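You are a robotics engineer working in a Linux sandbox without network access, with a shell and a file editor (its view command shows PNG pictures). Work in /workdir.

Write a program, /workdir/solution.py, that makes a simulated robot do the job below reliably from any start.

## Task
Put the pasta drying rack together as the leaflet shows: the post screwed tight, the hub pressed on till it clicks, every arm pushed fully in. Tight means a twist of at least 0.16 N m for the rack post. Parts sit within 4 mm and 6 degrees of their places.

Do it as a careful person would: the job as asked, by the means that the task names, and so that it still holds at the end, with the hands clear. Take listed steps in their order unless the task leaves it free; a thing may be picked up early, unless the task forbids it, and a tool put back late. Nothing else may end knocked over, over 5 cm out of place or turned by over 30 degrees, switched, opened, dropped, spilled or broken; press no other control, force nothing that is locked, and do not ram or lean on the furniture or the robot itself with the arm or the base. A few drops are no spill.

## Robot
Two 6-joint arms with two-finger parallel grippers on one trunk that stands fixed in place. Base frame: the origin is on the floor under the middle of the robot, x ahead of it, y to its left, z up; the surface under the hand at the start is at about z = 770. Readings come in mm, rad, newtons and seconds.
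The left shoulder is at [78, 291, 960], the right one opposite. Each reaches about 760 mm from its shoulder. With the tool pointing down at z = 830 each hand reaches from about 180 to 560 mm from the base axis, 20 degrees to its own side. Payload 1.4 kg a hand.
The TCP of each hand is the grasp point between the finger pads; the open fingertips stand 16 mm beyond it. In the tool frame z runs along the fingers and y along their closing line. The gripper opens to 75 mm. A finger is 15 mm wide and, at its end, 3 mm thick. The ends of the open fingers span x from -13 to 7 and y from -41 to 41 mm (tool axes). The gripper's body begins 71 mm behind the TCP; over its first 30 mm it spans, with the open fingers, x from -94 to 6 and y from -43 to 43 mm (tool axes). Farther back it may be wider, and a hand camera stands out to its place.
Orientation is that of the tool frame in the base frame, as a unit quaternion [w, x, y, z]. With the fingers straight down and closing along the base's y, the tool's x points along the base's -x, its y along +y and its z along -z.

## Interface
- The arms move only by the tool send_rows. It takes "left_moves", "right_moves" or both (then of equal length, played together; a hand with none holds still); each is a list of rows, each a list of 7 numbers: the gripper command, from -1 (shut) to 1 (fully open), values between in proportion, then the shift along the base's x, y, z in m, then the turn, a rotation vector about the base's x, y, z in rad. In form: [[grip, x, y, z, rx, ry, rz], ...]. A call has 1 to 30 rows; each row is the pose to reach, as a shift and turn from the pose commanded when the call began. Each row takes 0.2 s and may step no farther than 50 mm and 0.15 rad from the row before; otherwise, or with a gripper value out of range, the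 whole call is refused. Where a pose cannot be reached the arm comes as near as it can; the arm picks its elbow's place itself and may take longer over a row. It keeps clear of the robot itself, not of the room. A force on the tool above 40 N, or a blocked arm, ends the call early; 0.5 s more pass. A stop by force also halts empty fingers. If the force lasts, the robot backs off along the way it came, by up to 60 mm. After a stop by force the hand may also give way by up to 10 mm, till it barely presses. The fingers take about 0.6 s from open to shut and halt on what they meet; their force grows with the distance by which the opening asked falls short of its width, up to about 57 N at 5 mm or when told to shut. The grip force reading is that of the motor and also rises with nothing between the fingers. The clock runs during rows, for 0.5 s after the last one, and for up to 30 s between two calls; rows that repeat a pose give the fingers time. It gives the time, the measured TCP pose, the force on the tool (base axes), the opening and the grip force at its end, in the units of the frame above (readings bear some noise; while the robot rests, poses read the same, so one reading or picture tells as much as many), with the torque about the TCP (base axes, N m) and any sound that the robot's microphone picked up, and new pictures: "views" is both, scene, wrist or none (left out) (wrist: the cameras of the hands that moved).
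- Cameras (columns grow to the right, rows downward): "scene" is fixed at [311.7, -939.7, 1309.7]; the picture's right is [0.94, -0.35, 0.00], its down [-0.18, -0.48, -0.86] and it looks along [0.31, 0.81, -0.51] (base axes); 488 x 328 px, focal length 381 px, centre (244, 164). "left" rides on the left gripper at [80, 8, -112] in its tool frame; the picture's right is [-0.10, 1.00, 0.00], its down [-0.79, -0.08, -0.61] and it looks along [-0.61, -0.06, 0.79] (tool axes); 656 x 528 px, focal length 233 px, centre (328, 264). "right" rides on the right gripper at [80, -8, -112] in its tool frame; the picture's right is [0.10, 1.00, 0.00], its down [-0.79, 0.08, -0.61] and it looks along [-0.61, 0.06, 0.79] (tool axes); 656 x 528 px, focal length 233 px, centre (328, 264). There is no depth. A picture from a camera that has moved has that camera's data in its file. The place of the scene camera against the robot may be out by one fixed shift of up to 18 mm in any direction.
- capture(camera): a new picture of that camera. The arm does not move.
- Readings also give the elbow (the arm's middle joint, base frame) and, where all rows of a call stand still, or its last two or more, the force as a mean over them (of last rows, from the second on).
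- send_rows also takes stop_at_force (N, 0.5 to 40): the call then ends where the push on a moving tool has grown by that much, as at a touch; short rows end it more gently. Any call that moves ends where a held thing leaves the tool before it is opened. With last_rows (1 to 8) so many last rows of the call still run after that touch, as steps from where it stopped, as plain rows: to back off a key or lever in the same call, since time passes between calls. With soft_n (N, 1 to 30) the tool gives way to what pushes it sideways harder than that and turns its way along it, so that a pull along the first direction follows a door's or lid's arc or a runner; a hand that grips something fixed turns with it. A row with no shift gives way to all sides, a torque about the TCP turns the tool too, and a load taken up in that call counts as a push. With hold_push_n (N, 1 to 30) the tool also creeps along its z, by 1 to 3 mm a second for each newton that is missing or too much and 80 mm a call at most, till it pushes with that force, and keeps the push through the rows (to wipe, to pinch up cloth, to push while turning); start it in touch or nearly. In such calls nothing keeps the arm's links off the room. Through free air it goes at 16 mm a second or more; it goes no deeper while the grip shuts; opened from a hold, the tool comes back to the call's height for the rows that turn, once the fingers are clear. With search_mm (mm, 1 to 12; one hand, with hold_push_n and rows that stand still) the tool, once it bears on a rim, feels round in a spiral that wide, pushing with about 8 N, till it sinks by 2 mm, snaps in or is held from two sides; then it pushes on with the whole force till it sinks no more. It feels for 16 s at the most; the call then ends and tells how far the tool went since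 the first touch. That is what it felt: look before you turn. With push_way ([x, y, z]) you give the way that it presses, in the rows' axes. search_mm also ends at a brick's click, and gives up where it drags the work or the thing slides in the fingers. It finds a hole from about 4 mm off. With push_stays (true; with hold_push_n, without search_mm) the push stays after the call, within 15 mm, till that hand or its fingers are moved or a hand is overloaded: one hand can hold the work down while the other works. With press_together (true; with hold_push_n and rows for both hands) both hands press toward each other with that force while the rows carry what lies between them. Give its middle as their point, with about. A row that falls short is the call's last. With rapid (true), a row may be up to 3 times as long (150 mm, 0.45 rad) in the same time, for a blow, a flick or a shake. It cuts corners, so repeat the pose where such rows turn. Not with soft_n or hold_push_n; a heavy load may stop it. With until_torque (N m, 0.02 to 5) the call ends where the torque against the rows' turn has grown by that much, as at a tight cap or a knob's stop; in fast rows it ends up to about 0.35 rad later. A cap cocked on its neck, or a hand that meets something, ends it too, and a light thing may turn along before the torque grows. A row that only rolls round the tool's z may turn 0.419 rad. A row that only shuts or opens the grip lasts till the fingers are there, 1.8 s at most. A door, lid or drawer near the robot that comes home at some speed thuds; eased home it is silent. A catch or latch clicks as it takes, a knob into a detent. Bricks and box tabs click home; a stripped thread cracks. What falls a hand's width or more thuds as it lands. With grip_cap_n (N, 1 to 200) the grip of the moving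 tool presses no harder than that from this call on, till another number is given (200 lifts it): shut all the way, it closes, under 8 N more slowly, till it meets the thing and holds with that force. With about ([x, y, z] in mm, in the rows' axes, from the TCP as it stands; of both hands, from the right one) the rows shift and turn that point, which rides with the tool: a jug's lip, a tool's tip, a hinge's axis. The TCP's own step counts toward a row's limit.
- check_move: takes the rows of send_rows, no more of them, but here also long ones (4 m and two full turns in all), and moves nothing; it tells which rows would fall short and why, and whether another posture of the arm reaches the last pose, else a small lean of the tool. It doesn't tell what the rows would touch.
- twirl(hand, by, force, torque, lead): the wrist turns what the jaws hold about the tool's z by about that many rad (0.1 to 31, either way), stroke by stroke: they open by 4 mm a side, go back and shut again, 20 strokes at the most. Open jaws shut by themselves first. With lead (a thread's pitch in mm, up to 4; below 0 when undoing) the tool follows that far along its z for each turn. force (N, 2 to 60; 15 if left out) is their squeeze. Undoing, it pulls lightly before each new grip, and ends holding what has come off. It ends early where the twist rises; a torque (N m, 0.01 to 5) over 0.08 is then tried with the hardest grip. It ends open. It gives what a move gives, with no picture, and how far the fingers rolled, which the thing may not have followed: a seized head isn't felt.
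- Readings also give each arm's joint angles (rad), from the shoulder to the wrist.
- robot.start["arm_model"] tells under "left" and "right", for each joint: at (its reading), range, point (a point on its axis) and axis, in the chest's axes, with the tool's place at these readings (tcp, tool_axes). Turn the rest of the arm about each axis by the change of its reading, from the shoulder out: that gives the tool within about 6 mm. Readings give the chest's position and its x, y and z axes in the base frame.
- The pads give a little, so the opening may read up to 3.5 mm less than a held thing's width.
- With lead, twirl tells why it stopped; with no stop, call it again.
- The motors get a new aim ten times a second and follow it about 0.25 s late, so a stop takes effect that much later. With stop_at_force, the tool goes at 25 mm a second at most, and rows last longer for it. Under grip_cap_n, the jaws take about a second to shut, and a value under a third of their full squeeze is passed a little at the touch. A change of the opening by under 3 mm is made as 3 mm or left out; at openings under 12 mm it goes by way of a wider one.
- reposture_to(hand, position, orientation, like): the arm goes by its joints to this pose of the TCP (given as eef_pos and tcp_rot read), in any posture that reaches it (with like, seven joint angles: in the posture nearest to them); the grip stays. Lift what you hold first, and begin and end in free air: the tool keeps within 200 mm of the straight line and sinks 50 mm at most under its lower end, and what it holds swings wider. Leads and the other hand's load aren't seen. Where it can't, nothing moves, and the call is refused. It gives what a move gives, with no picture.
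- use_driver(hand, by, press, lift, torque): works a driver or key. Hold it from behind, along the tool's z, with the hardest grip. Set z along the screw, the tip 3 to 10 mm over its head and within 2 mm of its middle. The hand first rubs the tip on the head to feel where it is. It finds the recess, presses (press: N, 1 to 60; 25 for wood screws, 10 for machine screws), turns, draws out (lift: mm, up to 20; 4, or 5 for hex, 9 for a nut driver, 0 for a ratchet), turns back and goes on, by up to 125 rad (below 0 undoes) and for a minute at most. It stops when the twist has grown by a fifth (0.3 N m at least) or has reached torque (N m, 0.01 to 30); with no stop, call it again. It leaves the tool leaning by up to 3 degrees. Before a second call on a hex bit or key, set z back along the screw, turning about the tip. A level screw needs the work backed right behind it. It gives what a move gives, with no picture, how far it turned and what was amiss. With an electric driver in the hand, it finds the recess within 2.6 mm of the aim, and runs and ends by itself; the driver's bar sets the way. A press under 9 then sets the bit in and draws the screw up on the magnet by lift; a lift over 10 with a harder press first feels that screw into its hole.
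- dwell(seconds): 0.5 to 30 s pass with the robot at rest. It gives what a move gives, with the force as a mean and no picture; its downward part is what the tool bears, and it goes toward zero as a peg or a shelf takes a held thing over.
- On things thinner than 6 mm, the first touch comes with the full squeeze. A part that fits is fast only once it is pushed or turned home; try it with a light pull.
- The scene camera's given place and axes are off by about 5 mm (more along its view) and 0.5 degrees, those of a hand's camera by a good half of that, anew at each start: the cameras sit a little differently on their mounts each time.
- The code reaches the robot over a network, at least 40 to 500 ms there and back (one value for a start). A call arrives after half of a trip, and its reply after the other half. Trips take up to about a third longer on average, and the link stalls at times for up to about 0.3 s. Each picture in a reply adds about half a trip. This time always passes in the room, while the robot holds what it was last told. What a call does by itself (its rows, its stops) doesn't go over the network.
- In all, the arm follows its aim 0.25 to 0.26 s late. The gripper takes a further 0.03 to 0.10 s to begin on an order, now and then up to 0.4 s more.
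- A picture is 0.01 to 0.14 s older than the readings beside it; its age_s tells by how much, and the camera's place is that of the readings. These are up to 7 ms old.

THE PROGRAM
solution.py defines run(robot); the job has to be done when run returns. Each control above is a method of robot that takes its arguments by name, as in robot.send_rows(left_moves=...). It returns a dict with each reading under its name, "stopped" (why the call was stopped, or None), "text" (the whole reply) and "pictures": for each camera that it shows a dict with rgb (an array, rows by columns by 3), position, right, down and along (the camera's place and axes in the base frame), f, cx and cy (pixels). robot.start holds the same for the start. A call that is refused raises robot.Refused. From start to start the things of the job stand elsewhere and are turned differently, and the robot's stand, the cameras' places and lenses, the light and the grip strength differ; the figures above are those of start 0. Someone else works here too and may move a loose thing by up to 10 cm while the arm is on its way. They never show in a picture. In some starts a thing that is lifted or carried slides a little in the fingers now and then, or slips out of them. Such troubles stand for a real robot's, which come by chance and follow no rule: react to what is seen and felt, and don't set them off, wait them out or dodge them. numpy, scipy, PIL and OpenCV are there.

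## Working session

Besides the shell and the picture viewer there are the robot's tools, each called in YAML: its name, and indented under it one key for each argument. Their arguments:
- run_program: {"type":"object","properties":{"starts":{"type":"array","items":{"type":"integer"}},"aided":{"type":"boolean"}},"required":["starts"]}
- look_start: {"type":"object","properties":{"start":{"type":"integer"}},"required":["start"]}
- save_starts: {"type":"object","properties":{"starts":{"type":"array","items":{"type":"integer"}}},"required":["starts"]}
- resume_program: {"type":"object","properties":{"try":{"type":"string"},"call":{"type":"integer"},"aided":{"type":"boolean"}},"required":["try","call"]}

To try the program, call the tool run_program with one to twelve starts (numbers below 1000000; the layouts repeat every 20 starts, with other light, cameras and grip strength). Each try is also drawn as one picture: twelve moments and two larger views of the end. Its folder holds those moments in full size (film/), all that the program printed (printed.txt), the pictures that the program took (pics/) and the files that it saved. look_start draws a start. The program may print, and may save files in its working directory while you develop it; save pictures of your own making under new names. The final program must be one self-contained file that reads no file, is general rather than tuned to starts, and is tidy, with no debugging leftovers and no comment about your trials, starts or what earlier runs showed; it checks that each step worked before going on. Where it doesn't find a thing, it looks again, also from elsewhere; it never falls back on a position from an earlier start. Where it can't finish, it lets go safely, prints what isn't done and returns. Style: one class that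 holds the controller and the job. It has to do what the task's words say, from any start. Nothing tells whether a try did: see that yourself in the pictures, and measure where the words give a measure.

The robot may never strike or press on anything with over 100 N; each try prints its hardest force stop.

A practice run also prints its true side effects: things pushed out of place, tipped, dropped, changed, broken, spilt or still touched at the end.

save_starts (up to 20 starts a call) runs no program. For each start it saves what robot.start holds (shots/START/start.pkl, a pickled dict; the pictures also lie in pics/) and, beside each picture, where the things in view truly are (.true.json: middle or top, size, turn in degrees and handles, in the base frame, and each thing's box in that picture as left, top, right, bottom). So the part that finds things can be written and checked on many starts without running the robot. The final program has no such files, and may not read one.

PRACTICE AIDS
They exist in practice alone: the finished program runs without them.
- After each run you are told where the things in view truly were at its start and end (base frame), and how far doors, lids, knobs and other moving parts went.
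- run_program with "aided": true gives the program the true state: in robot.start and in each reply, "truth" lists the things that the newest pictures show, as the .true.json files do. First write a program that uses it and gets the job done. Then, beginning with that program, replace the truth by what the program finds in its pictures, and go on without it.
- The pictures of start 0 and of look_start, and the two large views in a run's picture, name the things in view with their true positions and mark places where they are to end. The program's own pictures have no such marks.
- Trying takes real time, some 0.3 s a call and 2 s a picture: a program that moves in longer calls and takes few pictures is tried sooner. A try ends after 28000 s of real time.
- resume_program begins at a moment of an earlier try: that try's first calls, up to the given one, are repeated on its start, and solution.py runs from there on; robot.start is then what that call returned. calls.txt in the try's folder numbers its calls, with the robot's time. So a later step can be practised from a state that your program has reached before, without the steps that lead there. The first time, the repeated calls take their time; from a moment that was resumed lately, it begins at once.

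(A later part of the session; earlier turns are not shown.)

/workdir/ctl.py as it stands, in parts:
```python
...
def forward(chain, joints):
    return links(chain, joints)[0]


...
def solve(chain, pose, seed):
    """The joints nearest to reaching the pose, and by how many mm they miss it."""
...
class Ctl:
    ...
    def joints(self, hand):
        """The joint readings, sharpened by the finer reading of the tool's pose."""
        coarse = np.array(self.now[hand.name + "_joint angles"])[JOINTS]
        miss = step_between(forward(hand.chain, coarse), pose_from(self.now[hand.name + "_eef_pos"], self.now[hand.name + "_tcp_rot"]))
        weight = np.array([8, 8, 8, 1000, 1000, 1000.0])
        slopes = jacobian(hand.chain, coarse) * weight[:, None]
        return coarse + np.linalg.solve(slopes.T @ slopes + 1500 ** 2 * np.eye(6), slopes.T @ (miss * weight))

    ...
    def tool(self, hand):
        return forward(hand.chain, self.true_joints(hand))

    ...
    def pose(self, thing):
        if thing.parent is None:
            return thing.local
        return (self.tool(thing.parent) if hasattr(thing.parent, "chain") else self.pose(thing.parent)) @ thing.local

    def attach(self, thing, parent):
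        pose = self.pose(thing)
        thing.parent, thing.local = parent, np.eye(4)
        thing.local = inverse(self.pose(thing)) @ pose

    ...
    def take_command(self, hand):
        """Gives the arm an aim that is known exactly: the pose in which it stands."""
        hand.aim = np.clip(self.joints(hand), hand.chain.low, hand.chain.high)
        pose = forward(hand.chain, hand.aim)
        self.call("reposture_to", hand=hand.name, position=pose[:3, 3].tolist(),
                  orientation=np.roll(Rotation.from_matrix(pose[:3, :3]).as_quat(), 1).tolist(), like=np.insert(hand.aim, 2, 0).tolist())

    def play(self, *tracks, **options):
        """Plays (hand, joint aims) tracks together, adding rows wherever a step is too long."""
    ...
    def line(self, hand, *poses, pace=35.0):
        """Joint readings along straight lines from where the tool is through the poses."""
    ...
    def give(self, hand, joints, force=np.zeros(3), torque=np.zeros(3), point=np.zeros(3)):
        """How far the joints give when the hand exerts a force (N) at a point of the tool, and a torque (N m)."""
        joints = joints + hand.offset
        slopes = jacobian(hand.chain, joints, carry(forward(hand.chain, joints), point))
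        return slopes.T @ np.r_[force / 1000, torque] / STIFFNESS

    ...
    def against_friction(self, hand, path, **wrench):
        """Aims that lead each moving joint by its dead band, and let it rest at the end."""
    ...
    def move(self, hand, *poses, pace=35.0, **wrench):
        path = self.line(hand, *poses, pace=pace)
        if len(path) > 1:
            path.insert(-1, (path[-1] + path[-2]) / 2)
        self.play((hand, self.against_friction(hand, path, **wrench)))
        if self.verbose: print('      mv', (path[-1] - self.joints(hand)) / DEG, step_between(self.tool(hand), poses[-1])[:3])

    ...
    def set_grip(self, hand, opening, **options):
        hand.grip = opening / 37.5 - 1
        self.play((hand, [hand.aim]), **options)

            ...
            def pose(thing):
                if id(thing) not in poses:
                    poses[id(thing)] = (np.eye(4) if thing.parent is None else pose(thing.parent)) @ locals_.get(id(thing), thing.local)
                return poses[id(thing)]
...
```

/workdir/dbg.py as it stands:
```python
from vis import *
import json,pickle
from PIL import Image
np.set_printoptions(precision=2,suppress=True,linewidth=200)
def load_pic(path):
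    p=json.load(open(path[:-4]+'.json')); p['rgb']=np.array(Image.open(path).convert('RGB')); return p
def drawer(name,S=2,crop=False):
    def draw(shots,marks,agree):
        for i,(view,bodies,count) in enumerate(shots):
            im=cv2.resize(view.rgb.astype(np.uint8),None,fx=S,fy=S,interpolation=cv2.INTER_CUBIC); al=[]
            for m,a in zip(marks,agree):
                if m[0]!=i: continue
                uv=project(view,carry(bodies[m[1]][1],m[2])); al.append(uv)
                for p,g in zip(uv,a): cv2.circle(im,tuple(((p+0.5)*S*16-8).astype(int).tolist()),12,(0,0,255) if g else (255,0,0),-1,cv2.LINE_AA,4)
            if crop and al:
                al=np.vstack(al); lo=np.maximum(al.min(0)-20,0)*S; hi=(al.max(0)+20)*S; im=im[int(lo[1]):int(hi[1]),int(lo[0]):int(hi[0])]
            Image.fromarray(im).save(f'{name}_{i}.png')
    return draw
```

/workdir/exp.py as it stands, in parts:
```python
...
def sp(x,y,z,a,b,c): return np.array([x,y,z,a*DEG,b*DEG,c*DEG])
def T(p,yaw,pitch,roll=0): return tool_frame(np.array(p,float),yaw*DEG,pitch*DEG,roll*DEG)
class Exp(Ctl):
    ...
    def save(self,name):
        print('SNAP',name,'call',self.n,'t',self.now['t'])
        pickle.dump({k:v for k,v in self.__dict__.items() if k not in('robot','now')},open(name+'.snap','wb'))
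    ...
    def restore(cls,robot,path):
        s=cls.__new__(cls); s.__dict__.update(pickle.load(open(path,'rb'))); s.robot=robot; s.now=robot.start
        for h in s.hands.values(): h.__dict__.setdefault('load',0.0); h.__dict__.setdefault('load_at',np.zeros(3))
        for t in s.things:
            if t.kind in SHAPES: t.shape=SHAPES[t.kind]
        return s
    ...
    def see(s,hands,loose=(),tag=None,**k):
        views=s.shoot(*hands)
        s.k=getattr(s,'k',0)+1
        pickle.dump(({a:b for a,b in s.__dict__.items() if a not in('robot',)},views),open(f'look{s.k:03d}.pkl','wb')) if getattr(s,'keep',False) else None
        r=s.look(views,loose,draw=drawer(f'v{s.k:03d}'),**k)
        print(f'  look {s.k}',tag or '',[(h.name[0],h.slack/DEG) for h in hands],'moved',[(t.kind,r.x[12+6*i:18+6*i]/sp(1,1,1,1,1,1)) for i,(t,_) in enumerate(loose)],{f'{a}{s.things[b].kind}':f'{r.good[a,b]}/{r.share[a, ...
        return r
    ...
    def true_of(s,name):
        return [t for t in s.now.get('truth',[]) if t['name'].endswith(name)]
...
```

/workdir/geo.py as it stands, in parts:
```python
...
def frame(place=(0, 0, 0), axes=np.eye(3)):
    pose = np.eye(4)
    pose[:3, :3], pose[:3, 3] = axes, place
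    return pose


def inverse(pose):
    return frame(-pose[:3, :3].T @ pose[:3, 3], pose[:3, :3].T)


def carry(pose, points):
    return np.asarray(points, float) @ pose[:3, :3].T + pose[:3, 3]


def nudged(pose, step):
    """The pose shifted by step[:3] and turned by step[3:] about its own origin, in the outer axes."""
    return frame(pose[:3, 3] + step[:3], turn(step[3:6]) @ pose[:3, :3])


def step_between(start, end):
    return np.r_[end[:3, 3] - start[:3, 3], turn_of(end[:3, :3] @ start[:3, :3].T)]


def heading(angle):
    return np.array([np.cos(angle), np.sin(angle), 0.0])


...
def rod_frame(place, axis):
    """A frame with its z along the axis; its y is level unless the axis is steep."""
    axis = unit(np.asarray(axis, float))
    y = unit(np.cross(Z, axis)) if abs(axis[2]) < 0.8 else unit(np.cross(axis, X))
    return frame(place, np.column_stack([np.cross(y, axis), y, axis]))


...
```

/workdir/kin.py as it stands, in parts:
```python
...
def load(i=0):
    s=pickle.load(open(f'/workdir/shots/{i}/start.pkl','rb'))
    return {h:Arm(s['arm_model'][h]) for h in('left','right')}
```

```bash
cd /workdir && for r in 008 015 016 017 019 020 021; do echo "=== $r"; tail -n +4 runs/${r}_start0/solution.py; done
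```

```text
=== 008
    s=Exp.restore(robot,'/workdir/runs/006_start0/survey.snap'); R,L=s.right,s.left; s.nominal(); s.keep=True; s.k=0; s.verbose=True
    g=carry(s.pose(s.post),[0,0,84])
    s.move(R,T(g+[0,0,40],0,90)); s.see([R])
    s.move(R,T(g+[0,0,1],0,90),within=2); s.see([R])
    s.set_grip(R,0); s.attach(s.post,R); s.see([R],[(s.post,sp(1,1,1,1,1,1))])
    s.move(R,T(g+[0,0,60],0,90),T([520,-260,920],10,45),T([560,-190,930],15,0))
    s.lookfrom(L,[505,35,890],-52,40)
    stud=carry(s.pose(s.foot),[0,0,STUD_TOP])
    def aim(h): return frame(stud+Z*h,turn(Z*15*DEG))@frame(axes=turn(Z*(-bearing(inverse(s.post.local)[:3,2]))))@inverse(s.post.local)
    def rep(): P=s.pose(s.post); print('   post',P[:3,3]-stud,P[:3,2]); s.truth('post'); s.st(R)
    s.move(R,aim(22)); s.see([R,L],[(s.post,sp(1,1,2,1,1,1))]); rep()
    s.move(R,aim(7),within=1.5,point=s.post.local[:3,3]); s.see([R,L],[(s.post,sp(1,1,1,1,1,1))]); rep()
    s.move(R,aim(3),within=1.2,point=s.post.local[:3,3]); s.see([R,L],[(s.post,sp(1,1,1,1,1,1))]); rep()
    s.save('above')
    base=R.aim.copy()
    for f in (2,4,6):
        s.play((R,[base+s.yielding(R,-Z*f,stud)]*3)); s.see([R,L],[(s.post,sp(1,1,1,1,1,1))]); rep()
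    s.save('pressed')
=== 015
def run(robot):
    s=Exp.restore(robot,'/workdir/runs/014_start0/s4.snap'); R,L=s.right,s.left; s.keep=False; s.k=0; s.verbose=False
    s.post.local=frame(Z*23.5)
    def stud(): return carry(s.pose(s.foot),[0,0,STUD_TOP])
    def rep(): print('   post',s.post.local[:3,3],stud()); s.truth('post','foot')
    def arc(a,b,z,push=0):
        n=int(abs(b-a)/7.4)+1; c=stud()
        path=s.line(R,*[T([c[0],c[1],z],y,0) for y in np.linspace(a,b,n+1)[1:]],pace=60)
        aims=s.against_friction(R,path,rest=False)
        s.play((R,aims+[aims[-1]]))
    def look(): s.see([R],[(s.foot,sp(2,2,0,0,0,0)),(s.post,sp(0,0,1,0,0,0))],widths=(5,3,2),play=.2*DEG); rep()
    look(); y=-35
    for k in range(11):
        arc(y,78,900); y=-47; s.set_grip(R,0); s.st(R,'shut')
        arc(78,-47,899,1); s.st(R,'turned')
        s.set_grip(R,50); look(); s.save(f's{k}')
=== 016
def run(robot):
    s=Exp.restore(robot,'/workdir/runs/015_start0/s7.snap'); R,L=s.right,s.left; s.keep=True; s.k=0; s.verbose=False
    s.post.local=frame(Z*19.5); s.foot.local=frame([656,-122,779.3]); R.slack[:]=0; R.sag[:]=0
    s.set_grip(R,75)
    P=s.tool(R); s.move(R,nudged(P,np.r_[-P[:3,2]*70+Z*30,0,0,0]),T([470,-80,930],10,20),T([480,5,870],45,38))
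    s.see([R],[(s.hub,sp(2,2,0,0,0,2))],widths=(10,8,5,3,2),play=1*DEG)
    g=carry(s.pose(s.hub),[0,0,45])
    s.move(R,T(g+[0,0,4],45,38)); s.see([R],[(s.hub,sp(1,1,0,0,0,1))])
    s.servo(R,np.zeros(3),g,within=1.5); s.st(R)
    s.set_grip(R,0); s.attach(s.hub,R); s.see([R],[(s.hub,sp(2,2,1,1,1,3))]); s.st(R)
    top=lambda:carry(s.pose(s.post),[0,0,TENON_TOP])
    s.move(R,T(g+[0,0,60],45,38),T([530,-60,1080],20,38))
    s.lookfrom(L,[560,40,990],-58,30)
    s.see([R,L],[(s.hub,sp(1,1,1,1,1,1)),(s.foot,sp(2,2,0,0,0,0))],widths=(10,8,5,3,2),play=1*DEG); s.truth('hub','post')
    def aim(h):
        return frame(top()+Z*h,turn(Z*11*DEG))@inverse(frame(s.hub.local[:3,3],s.hub.local[:3,:3]@turn(Z*np.pi/4)))
    s.move(R,aim(25),aim(8))
    def look():
        s.see([R,L],[(s.hub,sp(.5,.5,.5,.5,.5,.5)),(s.foot,sp(1,1,0,0,0,0))]); P=s.pose(s.hub); print('   hub',P[:3,3]-top(),P[:3,2],top()); s.truth('hub','post'); s.st(R)
    look(); s.verbose=True
    W=np.diag([1,1,.4])
    s.servo(R,s.hub.local[:3,3],top()+Z*2,weight=W,tries=8); look()
    s.save('above')
    for h in (1,-1,-3,-5,-8,-11,-14):
        s.servo(R,s.hub.local[:3,3],top()+Z*h,within=0.7,weight=W,tries=2)
    look(); s.save('in')
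=== 017
def run(robot):
    s=Exp.restore(robot,'/workdir/runs/015_start0/s7.snap'); R,L=s.right,s.left; s.keep=True; s.k=0; s.verbose=True
    s.post.local=frame(Z*19.5); s.foot.local=frame([656,-122,779.3]); R.slack[:]=0
    def arc(a,b,c0,c1,z=900,**w):
        n=int(abs(b-a)/7.4)+1
        s.move(R,*[T([*(c0+(c1-c0)*k/n),z],a+(b-a)*k/n,0) for k in range(1,n+1)],pace=60,**w)
    def look(): 
        s.see([R],[(s.foot,sp(6,6,0,0,0,0))],widths=(20,14,8,5,3,2),play=.4*DEG); print('   foot',s.foot.local[:3,3]); s.truth('foot')
    y=-47; W=np.array([535,-125.])
    for k in range(2):
        c=s.foot.local[:2,3].copy(); arc(y,75,s.tool(R)[:2,3],c); look(); c=s.foot.local[:2,3].copy()
        s.set_grip(R,0); y=-25; c1=c+(W-c)/(2-k)
        arc(75,y,c,c1,torque=-Z*1.1,force=np.r_[(c1-c)/25,0]); s.st(R); s.foot.local[:2,3]=s.tool(R)[:2,3]; s.set_grip(R,60); look()
    s.set_grip(R,75)
    P=s.tool(R); s.move(R,nudged(P,np.r_[-P[:3,2]*70+Z*30,0,0,0]),T([430,-60,930],20,20),T([480,5,870],45,30))
    s.see([R]); t=s.true_of('hub')[0]; print(t); s.hub.local=frame([*t['centre'][:2],779.3],turn(Z*(t['yaw']+90)*DEG))
    s.see([R],[(s.hub,sp(2,2,0,0,0,2))],widths=(10,8,5,3,2),play=1*DEG)
    s.save('athub')
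    g=carry(s.pose(s.hub),[0,0,44])
    s.move(R,T(g+[0,0,3],45,30)); s.see([R],[(s.hub,sp(1,1,0,0,0,1))]);g=carry(s.pose(s.hub),[0,0,44])
    s.servo(R,np.zeros(3),g,within=1.2); s.st(R)
    s.set_grip(R,0); s.attach(s.hub,R); R.load=1.0; s.see([R],[(s.hub,sp(2,2,1,3,3,3))]); s.st(R); s.truth('hub')
    s.save('held')
=== 019
def run(robot):
    s=Exp.restore(robot,'/workdir/runs/017_start0/held.snap'); R,L=s.right,s.left; s.keep=True; s.k=0; s.verbose=False
    s.foot.local=frame([541,-135,779.3]); P=s.tool(R); R.load=1.5
    top=lambda:carry(s.pose(s.post),[0,0,TENON_TOP])
    def aim(h):
        return frame(top()+Z*h,turn(Z*23*DEG))@inverse(frame(s.hub.local[:3,3],s.hub.local[:3,:3]@turn(Z*np.pi/4)))
    s.move(R,nudged(P,np.r_[0,0,70,0,0,0]),T([480,0,1060],30,30),aim(45))
    s.move(L,T([450,100,1000],-40,40),T([490,-15,1020],-65,25))
    def look(w=1):
        s.see([R,L],[(s.hub,w*sp(.5,.5,.5,1,1,1)),(s.foot,sp(1,1,0,0,0,0))],widths=(12,8,5,3,2) if w>1 else (6,3,2)); P=s.pose(s.hub); print('   hub',P[:3,3]-top(),P[:3,2],top()); s.truth('hub','post'); s.st(R)
    look(3); fix=np.zeros(6)
    short=s.land(R,aim(14),-Z,fix); fix+=short; print(short/DEG); look()
    short=s.land(R,aim(4),-Z,fix); fix+=0.5*short; print(short/DEG); look()
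    s.save('above')
    for k in range(3):
        short=s.land(R,aim(2),-Z,fix,beyond=9); print(short/DEG); look()
        if s.pose(s.hub)[2,3]<top()[2]-3: break
    s.save('in')
    q=s.line(R,aim(-14))[-1]
    for f in (0,4,8,12,16,20,24):
        s.play((R,[s.neutral(R,q)+fix+s.give(R,q,-Z*f,point=s.hub.local[:3,3])]*3)); P=s.pose(s.hub); print(f,P[:3,3]-top(),P[:3,2]); s.st(R)
        if 'click' in s.now['text']: break
    look()
    s.play((R,[s.neutral(R,s.joints(R))]*3)); look()
    s.save('pressed')
=== 020
def run(robot):
    s=Exp.restore(robot,'/workdir/runs/019_start0/in.snap'); R,L=s.right,s.left; s.keep=False; s.k=0; s.verbose=False; s.strict=False
    top=lambda:carry(s.pose(s.post),[0,0,TENON_TOP])
    def lag(): 
        d=step_between(forward(R.chain,s.joints(R)),forward(R.chain,R.aim)); print('   lag',np.linalg.norm(d[:3]),np.linalg.norm(d[3:]),d[:3]); s.st(R)
    q=s.line(R,nudged(s.tool(R),np.r_[0,0,-6,0,0,0]))[-1]; R.load=0
    for f in (6,11,12.5,14,15.5,17):
        s.play((R,[q+s.give(R,q,-Z*f,point=s.hub.local[:3,3])]*2)); P=s.pose(s.hub); print(f,P[:3,3]-top(),P[:3,2]); lag()
        if s.now['stopped'] or 'click' in s.now['text']: break
    if s.now['stopped']: s.take_command(R)
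    else: s.play((R,[s.joints(R)]*2))
    s.st(R); s.see([R,L],[(s.hub,sp(.5,.5,1,1,1,1))]); print(s.pose(s.hub)[:3,3]-top()); s.truth('hub')
    s.attach(s.hub,s.post); s.set_grip(R,60); 
    k=carry(s.pose(s.hub),[0,0,KNOB_TOP])
    s.move(R,T(k+[-10,-3,35],19,40),T(k+[-6,-2,30],19,56)); s.set_grip(R,0)
    tip=np.array([2,0,16.]); G=T([0,0,0],19,56); G[:3,3]=k-G[:3,:3]@tip
    s.move(R,nudged(G,np.r_[0,0,5,0,0,0])); s.see([R,L],[(s.hub,sp(.5,.5,1,1,1,1))]); s.save('overknob')
    q=s.line(R,G)[-1]
    for f in (3,8,13,16,19,22,25):
        s.play((R,[q+s.give(R,q,-Z*f,point=tip)]*2)); print(f,carry(s.tool(R),tip)-k); lag()
        if s.now['stopped'] or 'click' in s.now['text']: break
    if s.now['stopped']: s.take_command(R)
    else: s.play((R,[s.joints(R)]*2))
    s.move(R,nudged(G,np.r_[0,0,25,0,0,0])); s.see([R,L],[(s.hub,sp(.5,.5,1,1,1,1))]); print(s.pose(s.hub)[:3,3]-top()); s.truth('hub'); s.save('pressed')
=== 021
def run(robot):
    s=Exp.restore(robot,'/workdir/runs/020_start0/overknob.snap'); R,L=s.right,s.left; s.keep=True; s.k=0; s.verbose=False; s.n=186
    s.take_command(R); P=s.tool(R)
    s.move(R,nudged(P,np.r_[-25,-8,20,0,0,0]),T([440,-200,1060],10,45),T([470,-391,900],0,45)); s.set_grip(R,36)
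    s.hub.local=frame(Z*200,turn(Z*23*DEG))
    s.see([R,L],[(s.hub,sp(.1,.1,1,.1,.1,2)),(s.foot,sp(1,1,0,0,0,0))],widths=(10,6,3,2)); print(s.hub.local[:3,3]); s.truth('hub','post')
    a=s.arms[3]
    def grasp(): A=s.pose(a); return T(carry(A,[0,0,-20])+Z*4,bearing(A[:3,2])/DEG,45)
    s.move(R,nudged(grasp(),np.r_[0,0,25,0,0,0])); s.see([R],[(a,sp(2,2,1,.5,.5,1))],widths=(12,8,5,3,2))
    fix=np.zeros(6); short=s.land(R,nudged(grasp(),np.r_[0,0,8,0,0,0]),-Z,fix); fix+=short; s.see([R],[(a,sp(1,1,1,.5,.5,1))]); print(short/DEG)
    short=s.land(R,grasp(),-Z,fix); print(short/DEG,step_between(s.tool(R),grasp())[:3]); s.play((R,[s.joints(R)]))
    s.set_grip(R,0); s.attach(a,R); s.see([R],[(a,sp(2,2,2,2,2,2))]); s.st(R)
    s.move(R,nudged(s.tool(R),np.r_[0,0,50,0,0,0]),T([370,-300,1000],10,45)); s.see([R],[(a,sp(2,2,2,2,2,2))]); print(a.local)
    knob=lambda:carry(s.pose(s.hub),[0,0,44])
    s.move(L,T(knob()+[-35,45,25],-52,28)); s.see([L],[(s.foot,sp(1,1,0,0,0,0))]); s.truth('hub')
    s.move(L,T(knob()+Z*3,-48,28)); s.see([L],[(s.foot,sp(1,1,0,0,0,0))]); print(s.tool(L)[:3,3]-knob()); s.set_grip(L,0); s.st(L); s.see([L,R],[(s.foot,sp(1,1,0,0,0,0))])
    s.save('ready')
    q=s.joints(L)
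    for t in (0.2,0.5,0.8,1.1,1.4):
        s.play((L,[q+s.give(L,q,torque=-Z*t)]*3),views='wrist'); print(t,bearing(s.tool(L)[:3,2])/DEG); s.lag(L); s.truth('hub','post')
```

```bash
cd /workdir && grep -h "out of reach\|blocked\|left the tool" runs/*/printed.txt | cut -c1-420 | head -12; python3 - <<'EOF'
import pickle
s=pickle.load(open('shots/0/start.pkl','rb'))
print(s.keys())
print(s['arm_model']['right'])
print(s['text'])
EOF
cat tmp/reach.py
```

```text
right hand out of reach, approached as far as the arm can: row 6 (row 6: joint 4 at its end (1 is at the shoulder); short by 19.0 mm and 0.0 rad)
dict_keys(['stopped', 'text', 't', 'left_eef_pos', 'left_tcp_rot', 'left_wrist_force', 'left_ft_torque', 'left_finger_gap', 'left_grip_force', 'left_joint angles', 'left_elbow', 'right_eef_pos', 'right_tcp_rot', 'right_wrist_force', 'right_ft_torque', 'right_finger_gap', 'right_grip_force', 'right_joint angles', 'right_elbow', 'right hand out of reach, approached as far as the arm can', "right joints allow a turn abo
  [62] t=103.0 send_rows None ['right hand out of reach, approached as far as the arm can: row 5 (row 5: the arm would meet the other arm; short by 1.0 mm and 0.07 rad)']
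  [66] t=113.1 send_rows None ['right hand out of reach, approached as far as the arm can: row 20 (row 20: joint 5 at its end (1 is at the shoulder); short by 0.0 mm and 0.122 rad)']
  [68] t=115.4 send_rows None ['right hand out of reach, approached as far as the arm can: row 1 (row 1: joint 5 at its end (1 is at the shoulder); short by 7.0 mm and 0.07 rad)']
  [71] t=119.8 send_rows None ['right hand out of reach, approached as far as the arm can: row 1 (row 1: the arm is stretched; short by 23.0 mm and 0.157 rad)']
  [72] t=122.9 send_rows None ['right hand out of reach, approached as far as the arm can: row 11 (row 11: joint 5 at its end (1 is at the shoulder); short by 0.0 mm and 0.105 rad)']
  [74] t=125.1 send_rows None ['right hand out of reach, approached as far as the arm can: row 1 (row 1: joint 5 at its end (1 is at the shoulder); short by 7.0 mm and 0.07 rad)']
  [77] t=130.0 send_rows None ['right hand out of reach, approached as far as the arm can: row 1 (row 1: joint 5 at its end (1 is at the shoulder); short by 25.0 mm and 0.157 rad)']
  [78] t=133.2 send_rows None ['right hand out of reach, approached as far as the arm can: row 11 (row 11: joint 5 at its end (1 is at the shoulder); short by 2.0 mm and 0.122 rad)']
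  [80] t=135.4 send_rows None ['right hand out of reach, approached as far as the arm can: row 1 (row 1: joint 5 at its end (1 is at the shoulder); short by 15.0 mm and 0.07 rad)']
  [81] t=137.7 send_rows None ["right hand out of reach, approached as far as the arm can: row 1 (row 1: the arm can't take that pose from this posture; short by 0.0 mm and 0.07 rad)"]
dict_keys(['stopped', 'text', 't', 'left_eef_pos', 'left_tcp_rot', 'left_wrist_force', 'left_ft_torque', 'left_finger_gap', 'left_grip_force', 'left_joint angles', 'left_elbow', 'right_eef_pos', 'right_tcp_rot', 'right_wrist_force', 'right_ft_torque', 'right_finger_gap', 'right_grip_force', 'right_joint angles', 'right_elbow', 'chest position', 'chest axes', 'pictures', 'arm_model'])
{'at': [-0.514, 0.09617, 0.0, 1.6708, 1.38632, 1.58598, -0.50178], 'range': [[-2.58309, 3.01942], [-1.53589, 2.05949], [0.0, 0.0], [0.03491, 3.05433], [-1.53589, 1.53589], [0.03491, 3.10669], [-2.05949, 2.05949]], 'point': [[60.0, -300.0, -40.9], [77.4, -309.8, 0.0], [77.4, -309.8, 0.0], [99.5, -322.3, 262.8], [318.9, -446.2, 273.9], [352.6, -465.2, 199.4], [317.5, -446.0, 164.6]], 'axis': [[0.0, 0.0, 1.0], [0.4917, 0.8708, 0.0], [0.0, 0.0, 0.0], [0.4917, 0.8708, 0.0], [0.4917, 0.8708, 0.0], [-0.8707, 0.4916, 0.0117], [-0.0177, -0.0075, -0.9998]], 'slides': [False, False, False, False, False, False, False], 'tcp': [271.2, -446.5, 34.4], 'tool_axes': [[-0.9998, 0.0122, 0.0176], [0.0121, 0.9999, -0.0077], [-0.0177, -0.0075, -0.9998]]}
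t: 0.0
left_eef_pos: [291.9, 160.6, 1028.6]
left_tcp_rot: [0.0, 0.006, 1.0, -0.007]
left_wrist_force: [-0.1, -0.2, -0.2]
left_ft_torque: [-0.05, -0.01, 0.0]
left_finger_gap: 74.9
left_grip_force: 0.0
left_joint angles: [0.463, 0.154, 0.0, 1.466, 1.517, 1.557, 0.45]
left_elbow: [113.9, 272.9, 1220.9]
right_eef_pos: [271.3, -446.6, 994.4]
right_tcp_rot: [-0.009, 0.006, 1.0, -0.003]
right_wrist_force: [0.9, -0.6, -0.3]
right_ft_torque: [-0.04, 0.05, -0.01]
right_finger_gap: 74.9
right_grip_force: 0.2
right_joint angles: [-0.515, 0.096, 0.0, 1.67, 1.386, 1.587, -0.501]
right_elbow: [100.1, -322.0, 1223.1]
chest position: [0.2, 0.0, 959.8]
chest axes: [[1.0, 0.0004, 0.0], [-0.0004, 1.0, 0.0], [0.0, 0.0, 1.0]]
import sys; sys.path[:0]=['/workdir','/workdir/tmp']
from exp import *
d=pickle.load(open('/workdir/runs/015_start0/s7.snap','rb')); R,L=d['right'],d['left']
print('low',R.chain.low,'high',R.chain.high,'offsets',R.offset/DEG,L.offset/DEG)
for z in (824,900,1013,1041,1060,1085):
    row=[]
    for dist in range(380,760,40):
        ok=[p for p in range(-10,91,5) if solve(R.chain,T([60+dist,-300,z],0,p),np.array([0,.5,1.2,.5,1.57,0]))[1]<1]
        row.append(f'{dist}:{min(ok) if ok else "-"}..{max(ok) if ok else "-"}')
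    print(z,*row)
print([ (t.kind,t.local[:3,3]) for t in d['things']][:3])
```

```bash
cd /workdir && cat > tmp/lag.py <<'EOF'
import sys; sys.path[:0]=['/workdir','/workdir/tmp']
from exp import *
s=Exp.__new__(Exp); s.__dict__.update(pickle.load(open('/workdir/runs/022_start0/in.snap','rb'))); R=s.right; R.offset[:]=0
seed=np.array([0,.5,1.2,.5,1.57,0])
def lag(P,f,pt):
    q,m=solve(R.chain,P,seed)
    if m>1: return '   -      '
    g=s.give(R,q,f,point=(inverse(P)@np.r_[pt,1])[:3]); d=step_between(P,forward(R.chain,q+g))
    lim='!' if np.any(q+g>R.chain.high) or np.any(q+g<R.chain.low) else ' '
    return f'{np.linalg.norm(d[:3]):4.0f}/{np.linalg.norm(d[3:]):.2f}{lim}'
print('press 25 N')
for dist in (440,460,480,500,520,540,560):
    print(dist,*[lag(T([60+dist,-300,1043],0,p),-Z*25,[60+dist,-300,1000]) for p in (45,50,55,60,65,70)])
print('push 14 N')
for dist in (360,400,440,480):
    print(dist,*[lag(T([60+dist,-300,1017],0,p),X*14,[160+dist,-300,1013]) for p in (0,15,30,35,40,45,50)])
print('knob yaw range')
for dist in (480,500,520,540,560,600):
    row=[]
    for p in (30,35,40,45,50):
        ok=[y for y in range(0,100,3) if solve(R.chain,T([60+dist,-300,1043],y,p),seed)[1]<1]
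        row.append(f'{p}:{max(ok) if ok else "-"}')
    print(dist,*row)
print('post yaw range')
for dist in (480,520,560,600,640):
    row=[]
    for z in (860,880,900,920):
        ok=[y for y in range(0,100,3) if solve(R.chain,T([60+dist,-300,z],y,0),seed)[1]<1]
        row.append(f'{z}:{min(ok) if ok else "-"}..{max(ok) if ok else "-"}')
    print(dist,*row)
EOF
python3 tmp/lag.py
cat > solution.py <<'EOF'
import sys; sys.path.insert(0,'/workdir')
from exp import *
import time
def run(robot):
    s=Exp.restore(robot,'/workdir/runs/022_start0/pressed.snap'); R,L=s.right,s.left; s.keep=False; s.k=0; s.verbose=False
    a=s.arms[3]; s.strict=False
    hole=lambda:s.pose(s.hub)@rod_frame(heading(np.pi)*40+Z*13.65,X)
    def aim(d): return hole()@frame(Z*(d-77.5))@inverse(a.local)
    def tip(): P=inverse(hole())@s.pose(a); return f'tip {carry(P,[0,0,77.5])} tilt {P[:2,2]/DEG}'
    def look(w=1):
        s.see([R,L],[(a,w*sp(.5,.5,.5,.5,.5,.5)),(s.foot,sp(1,1,0,0,0,1))],widths=(12,8,5,3,2) if w>1 else (6,3,2)); print('   ',tip())
        print('     TRUE',[(t['centre'],t['yaw'],t['tilt']) for t in s.true_of('rack arm') if t['centre'][2]>900],[(t['centre'],t['yaw'],t['tilt']) for t in s.true_of('hub')])
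    way=hole()[:3,2]; print(way)
    ql=s.joints(L); tp=carry(a.local,[0,0,77.5])
    for f in (8,12,14,15.5,17):
        q=s.joints(R)
        s.play((R,[q+s.give(R,q,way*f,point=tp)]*4),(L,[ql+s.give(L,ql,-way*f*.85)]*4)); print(f,tip()); s.lag(R); s.lag(L)
        if s.now['stopped']: break
    if s.now['stopped']: R.aim=s.joints(R); L.aim=s.joints(L)
    s.play((R,[s.joints(R)]*3),(L,[ql]*3)); look()
    s.set_grip(R,50); s.attach(a,s.hub)
    P=s.tool(R); s.move(R,nudged(P,np.r_[-P[:3,2]*50,0,0,0])); look(3)
    s.save('released')
EOF
```

```text
press 25 N
440  150/0.57   135/0.52   120/0.47   105/0.42    92/0.36    80/0.31!
460  153/0.57   138/0.53   123/0.48   108/0.42    95/0.37     -      
480  157/0.58   142/0.53   126/0.48   111/0.43    97/0.37!    -      
500  161/0.59   145/0.54   130/0.49   114/0.43     -          -      
520  165/0.59   149/0.54   132/0.49     -          -          -      
540  169/0.60   152/0.55     -          -          -          -      
560  173/0.60   154/0.55     -          -          -          -      
push 14 N
360   28/0.08    47/0.16    64/0.23    69/0.25    73/0.27    77/0.29    80/0.30 
400   29/0.09    48/0.16    65/0.23    69/0.25    73/0.27    77/0.29    80/0.30 
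440   29/0.09    48/0.17    65/0.23    69/0.25    73/0.27    77/0.29    79/0.30 
480   28/0.09    48/0.17    64/0.23    69/0.25    73/0.27    76/0.29    78/0.30 
knob yaw range
480 30:69 35:66 40:66 45:63 50:60
500 30:66 35:66 40:63 45:57 50:54
520 30:63 35:60 40:57 45:51 50:45
540 30:60 35:57 40:51 45:45 50:33
560 30:54 35:51 40:45 45:33 50:15
600 30:45 35:36 40:24 45:- 50:-
post yaw range
480 860:36..66 880:24..66 900:0..66 920:0..66
520 860:9..66 880:0..66 900:0..66 920:0..66
560 860:0..69 880:0..69 900:0..69 920:0..69
600 860:0..69 880:0..69 900:0..69 920:0..69
640 860:0..69 880:0..69 900:0..69 920:0..69
```

resume_program:
  try: "022_start0"
  call: 238
  aided: true

```text
start 0: the program ran to its end; ended at 532 s after 10 calls; force stops 0; side effects: pasta hub is still touched; picture: runs/024_start0/film.png
truly, at the start (base frame, mm): rack arm middle [520.0, 109.0, 793.0], turned -90.0 degrees; rack arm middle [520.0, -391.0, 793.0], turned -90.0 degrees; rack arm middle [520.0, 154.0, 793.0], turned -90.0 degrees; rack arm middle [520.0, -436.0, 793.0], turned -90.0 degrees; rack arm middle [520.0, 199.0, 793.0], turned -90.0 degrees; rack arm middle [520.0, -481.0, 793.0], turned -90.0 degrees; rack arm middle [520.0, 244.0, 793.0], turned -90.0 degrees; rack arm middle [520.0, -526.0, 793.0], turned -90.0 degrees; rack post middle [553.0, -327.0, 801.0], turned -90.0 degrees; rack hub middle [510.0, 32.0, 806.0], turned -90.0 degrees
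truly, at the end (base frame, mm): rack arm middle [520.0, 110.0, 793.0], turned -90.0 degrees; rack arm middle [454.0, -173.0, 1010.0], turned -66.0 degrees; rack arm middle [520.0, 155.0, 793.0], turned -90.0 degrees; rack arm middle [521.0, -435.0, 793.0], turned -90.0 degrees; rack arm middle [520.0, 200.0, 793.0], turned -90.0 degrees; rack arm middle [521.0, -480.0, 793.0], turned -90.0 degrees; rack arm middle [520.0, 245.0, 793.0], turned -90.0 degrees; rack arm middle [521.0, -525.0, 793.0], turned -90.0 degrees; rack post middle [542.0, -134.0, 907.0], turned 76.0 degrees; rack hub middle [542.0, -134.0, 1027.0], turned -110.0 degrees; pasta rack foot middle [542.0, -134.0, 796.0], turned 54.0 degrees; green work board middle [570.0, -140.0, 783.0], turned -90.0 degrees; pasta rack leaflet middle [892.0, -106.0, 903.0], turned -90.0 degrees
41]  lag 75 0.28 r [ 437.16 -180.68 1017.18] z [ 0.66  0.29 -0.69] strain [  0.41   0.48  -2.07 -14.49  -1.    -0.03] F [-10.8, -5.6, -2.0] gap 10.6
  [241]  lag 79 0.24 l [ 533.34 -138.64 1040.19] z [ 0.58 -0.67 -0.47] strain [ 4.35 -0.11  0.06  4.3  -8.96  2.43] F [9.7, 3.6, 1.5] gap 26.4
  [242] t=521.8 send_rows None ['left hand out of reach, approached as far as the arm can: row 1 (row 1: the arm would meet the other arm; short by 3.0 mm and 0.017 rad)']
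15.5 tip [-3.54  0.06 23.15] tilt [-0.66  0.08]
  [242]  lag 83 0.31 r [ 437.36 -180.61 1017.36] z [ 0.66  0.29 -0.69] strain [  0.45   0.55  -2.3  -16.07  -1.1   -0.  ] F [-13.2, -4.9, -3.6] gap 10.6
  [242]  lag 88 0.26 l [ 533.07 -138.87 1040.2 ] z [ 0.57 -0.67 -0.47] strain [ 4.86 -0.19  0.21  4.63 -9.97  2.72] F [8.8, 7.0, 0.6] gap 26.4
  [243] t=522.8 send_rows stopped in row 2 (left hand): the arm was blocked (arm near the other arm); the commanded pose is now the measured one ['stopped in row 2 (left hand): the arm was blocked (arm near the other arm); the commanded pose is now the measured one']
17 tip [-1.07 -0.5  21.  ] tilt [-0.11  0.07]
  [243]  lag 94 0.35 r [ 435.63 -181.96 1015.82] z [ 0.66  0.29 -0.7 ] strain [  0.61   0.66  -2.62 -18.15  -1.2    0.13] F [-1.7, -1.1, 0.9] gap 10.6
  [243]  lag 102 0.30 l [ 537.14 -135.67 1039.86] z [ 0.58 -0.66 -0.47] strain [  5.72  -0.41   0.47   5.1  -11.48   3.1 ] F [2.7, -0.9, 0.4] gap 26.4
  look 1  [('r', array([ 0.13, -0.35, -0.35,  0.59,  0.21, -0.05])), ('l', array([ 0.27,  0.18,  0.58, -0.06,  0.18, -0.33]))] moved [('arm', array([ 0.01, -0.02, -0.02,  0.01,  0.02,  0.01])), ('foot', array([ 0.02, -0.06,  0.  , -0.  ,  0.  ,  0.07]))] {'0foot': '160/1.0', '0post': '118/1.0', '0hub': '58/0.7', '0arm': '50/0.9', '1post': '53/1.0', '1hub': '106/0.6', '1arm': '45/1.0'}
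    tip [-0.68 -0.87 20.62] tilt [-0.   -0.07]
     TRUE [([454.0, -173.0, 1013.0], -67.0, 90)] [([542.0, -134.0, 1027.0], -110.0, 0)]
  look 2  [('r', array([ 0.2 , -0.54, -0.28,  0.56,  0.13, -0.06])), ('l', array([ 0.27,  0.05,  0.7 , -0.04,  0.2 , -0.32]))] moved [('arm', array([-0.17,  0.63, -0.47,  0.  ,  0.44,  0.45])), ('foot', array([ 0.05, -0.09,  0.  ,  0.  ,  0.  ,  0.33]))] {'0foot': '160/1.0', '0post': '105/1.0', '0hub': '132/0.8', '0arm': '68/0.7', '1post': '54/1.0', '1hub': '101/0.6', '1arm': '31/0.5'}
    tip [ 0.37  0.25 20.47] tilt [0.43 0.37]
     TRUE [([454.0, -173.0, 1010.0], -66.0, 88)] [([542.0, -134.0, 1027.0], -110.0, 0)]
SNAP released call 248 t 531.8
```

```bash
cd /workdir
python3 - <<'EOF'
from PIL import Image
ims=[Image.open(f'/workdir/shots/{k}/pics/000_{c}.png').convert('RGB').resize((230,185)) for k in range(0,20) for c in ('left','right')][:36]
o=Image.new('RGB',(230*6,185*6))
for i,im in enumerate(ims): o.paste(im.rotate(180),((i%6)*230,(i//6)*185))
o.save('/workdir/tmp/a.png')
EOF
cat > tmp/lag2.py <<'EOF'
import sys; sys.path[:0]=['/workdir','/workdir/tmp']
from exp import *
s=Exp.__new__(Exp); s.__dict__.update(pickle.load(open('/workdir/runs/022_start0/in.snap','rb'))); R=s.right; print(R.offset/DEG,s.left.offset/DEG); R.offset[:]=0
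seed=np.array([0,.5,1.2,.5,1.57,0])
def rng(f,vals):
    ok=[v for v in vals if solve(R.chain,f(v),seed)[1]<1]; return f'{min(ok)}..{max(ok)}' if ok else '-'
print('post yaw range z=875')
for dist in (420,440,460,480,520,560,600,640,680):
    print(dist,*[f'{p}:'+rng(lambda y:T([60+dist,-300,875],y,p),range(0,100,3)) for p in (10,15,20,25,30)])
print('pitch range')
for z in (797,824,870,930,1017,1065,1100):
    print(z,*[f'{d}:'+rng(lambda p:T([60+d,-300,z],0,p),range(-10,111,5)) for d in (220,260,300,340,380,420,460,500,560,620,680)])
EOF
python3 tmp/lag2.py
```

```text
[-0.75 -1.22  2.05 -1.63 -1.73 -0.19] [-0.38 -2.01  3.66 -3.04 -1.39  2.09]
post yaw range z=875
420 10:0..72 15:0..75 20:0..78 25:0..84 30:0..87
440 10:0..72 15:0..75 20:0..81 25:0..84 30:0..87
460 10:0..75 15:0..78 20:0..81 25:0..84 30:0..84
480 10:0..75 15:0..78 20:0..78 25:0..81 30:0..84
520 10:0..75 15:0..75 20:0..78 25:0..78 30:0..78
560 10:0..72 15:0..72 20:0..72 25:0..72 30:0..72
600 10:0..69 15:0..66 20:0..66 25:0..63 30:0..63
640 10:0..63 15:0..60 20:0..57 25:0..54 30:0..51
680 10:0..54 15:0..51 20:0..45 25:0..42 30:0..36
pitch range
797 220:50..110 260:45..110 300:30..110 340:25..110 380:20..110 420:20..105 460:15..95 500:10..85 560:5..70 620:-5..55 680:-10..40
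824 220:50..110 260:40..110 300:30..110 340:20..110 380:20..110 420:15..100 460:10..95 500:10..85 560:0..70 620:-5..55 680:-10..40
870 220:40..110 260:35..110 300:25..110 340:15..110 380:10..105 420:10..95 460:5..90 500:5..80 560:0..65 620:-10..55 680:-10..40
930 220:20..110 260:20..110 300:15..105 340:10..100 380:5..95 420:0..90 460:0..85 500:-5..75 560:-10..60 620:-10..50 680:-10..35
1017 220:10..90 260:0..90 300:0..90 340:-10..85 380:-10..80 420:-10..75 460:-10..70 500:-10..65 560:-10..50 620:-10..40 680:-10..25
1065 220:0..80 260:-10..80 300:-10..75 340:-10..75 380:-10..70 420:-10..70 460:-10..65 500:-10..55 560:-10..45 620:-10..35 680:-10..20
1100 220:-10..70 260:-10..70 300:-10..70 340:-10..70 380:-10..65 420:-10..60 460:-10..60 500:-10..50 560:-10..40 620:-10..30 680:-10..15
```

View /workdir/tmp/a.png

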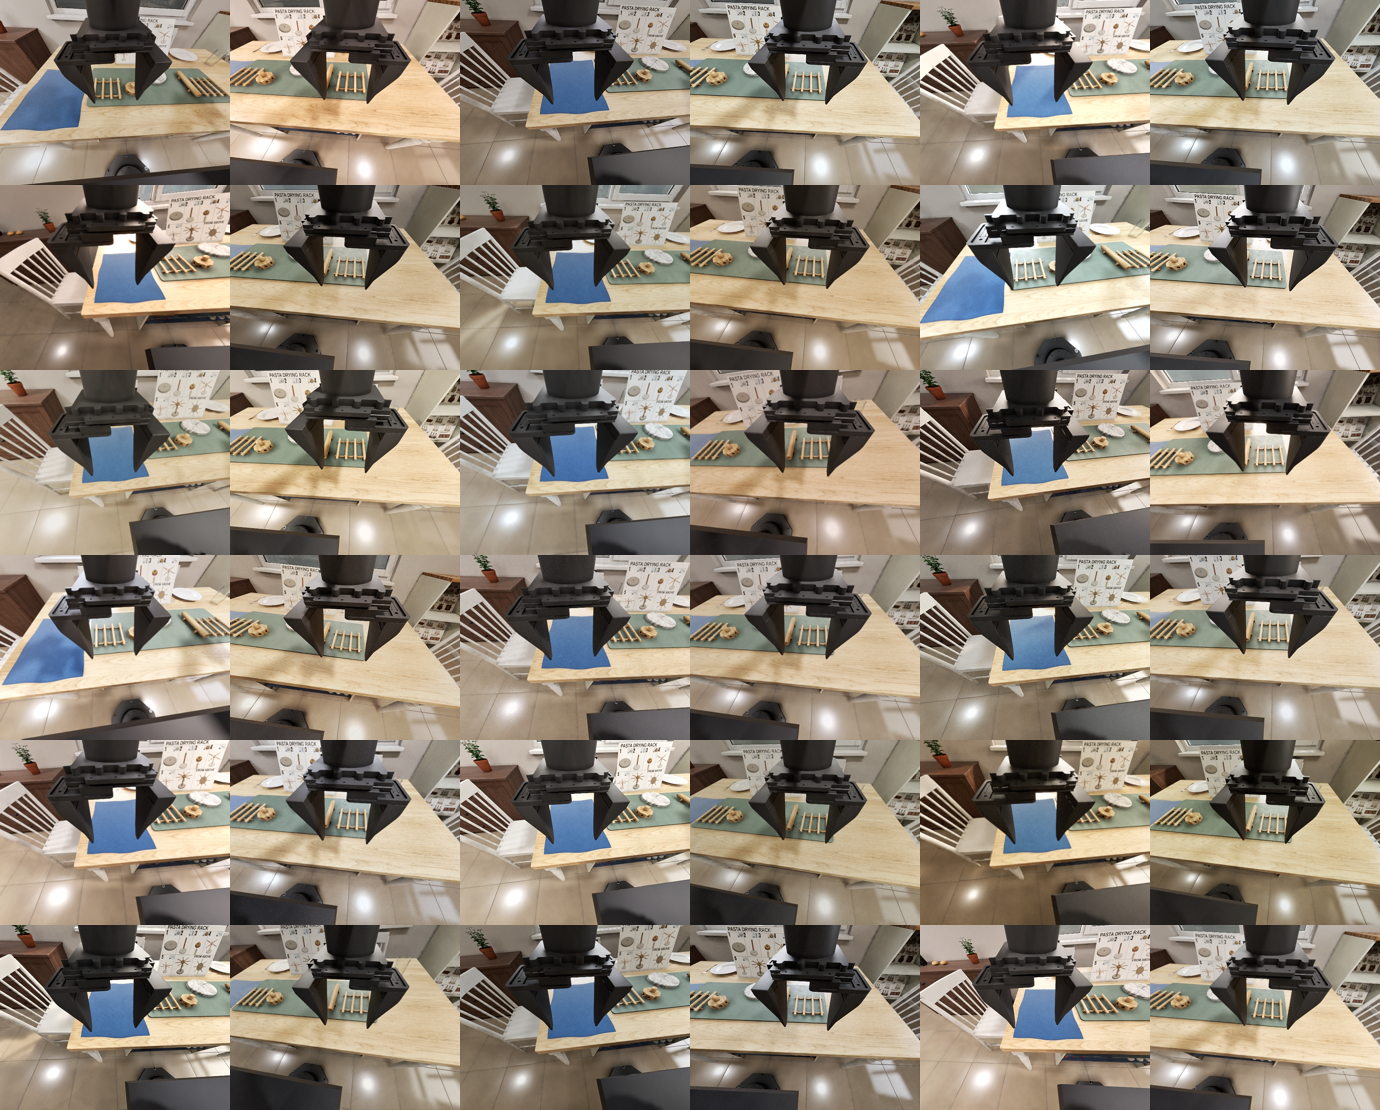

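```bash
cd /workdir && cat > solution.py <<'EOF'
import sys; sys.path.insert(0,'/workdir')
from exp import *
import time
def run(robot):
    t0=time.time()
    s=Exp(robot); R,L=s.right,s.left; rec=[robot.start]
    for h in (R,L): s.take_command(h)
    for x,y,z,yaw,p in ((455,330,990,-15,70),(440,130,900,-10,50),(470,120,1040,-40,50)):
        tr=[]
        for h,sd in ((L,1),(R,-1)):
            tr.append((h,s.against_friction(h,s.line(h,T([x,sd*y,z],sd*yaw,p)))))
        s.play(*tr); s.play((L,[L.aim]),(R,[R.aim]),views='wrist'); rec.append(s.now)
    pickle.dump(rec,open('survey.pkl','wb')); print('real',t0,time.time(),s.now['t'])
EOF
```

```text
(no output)
```

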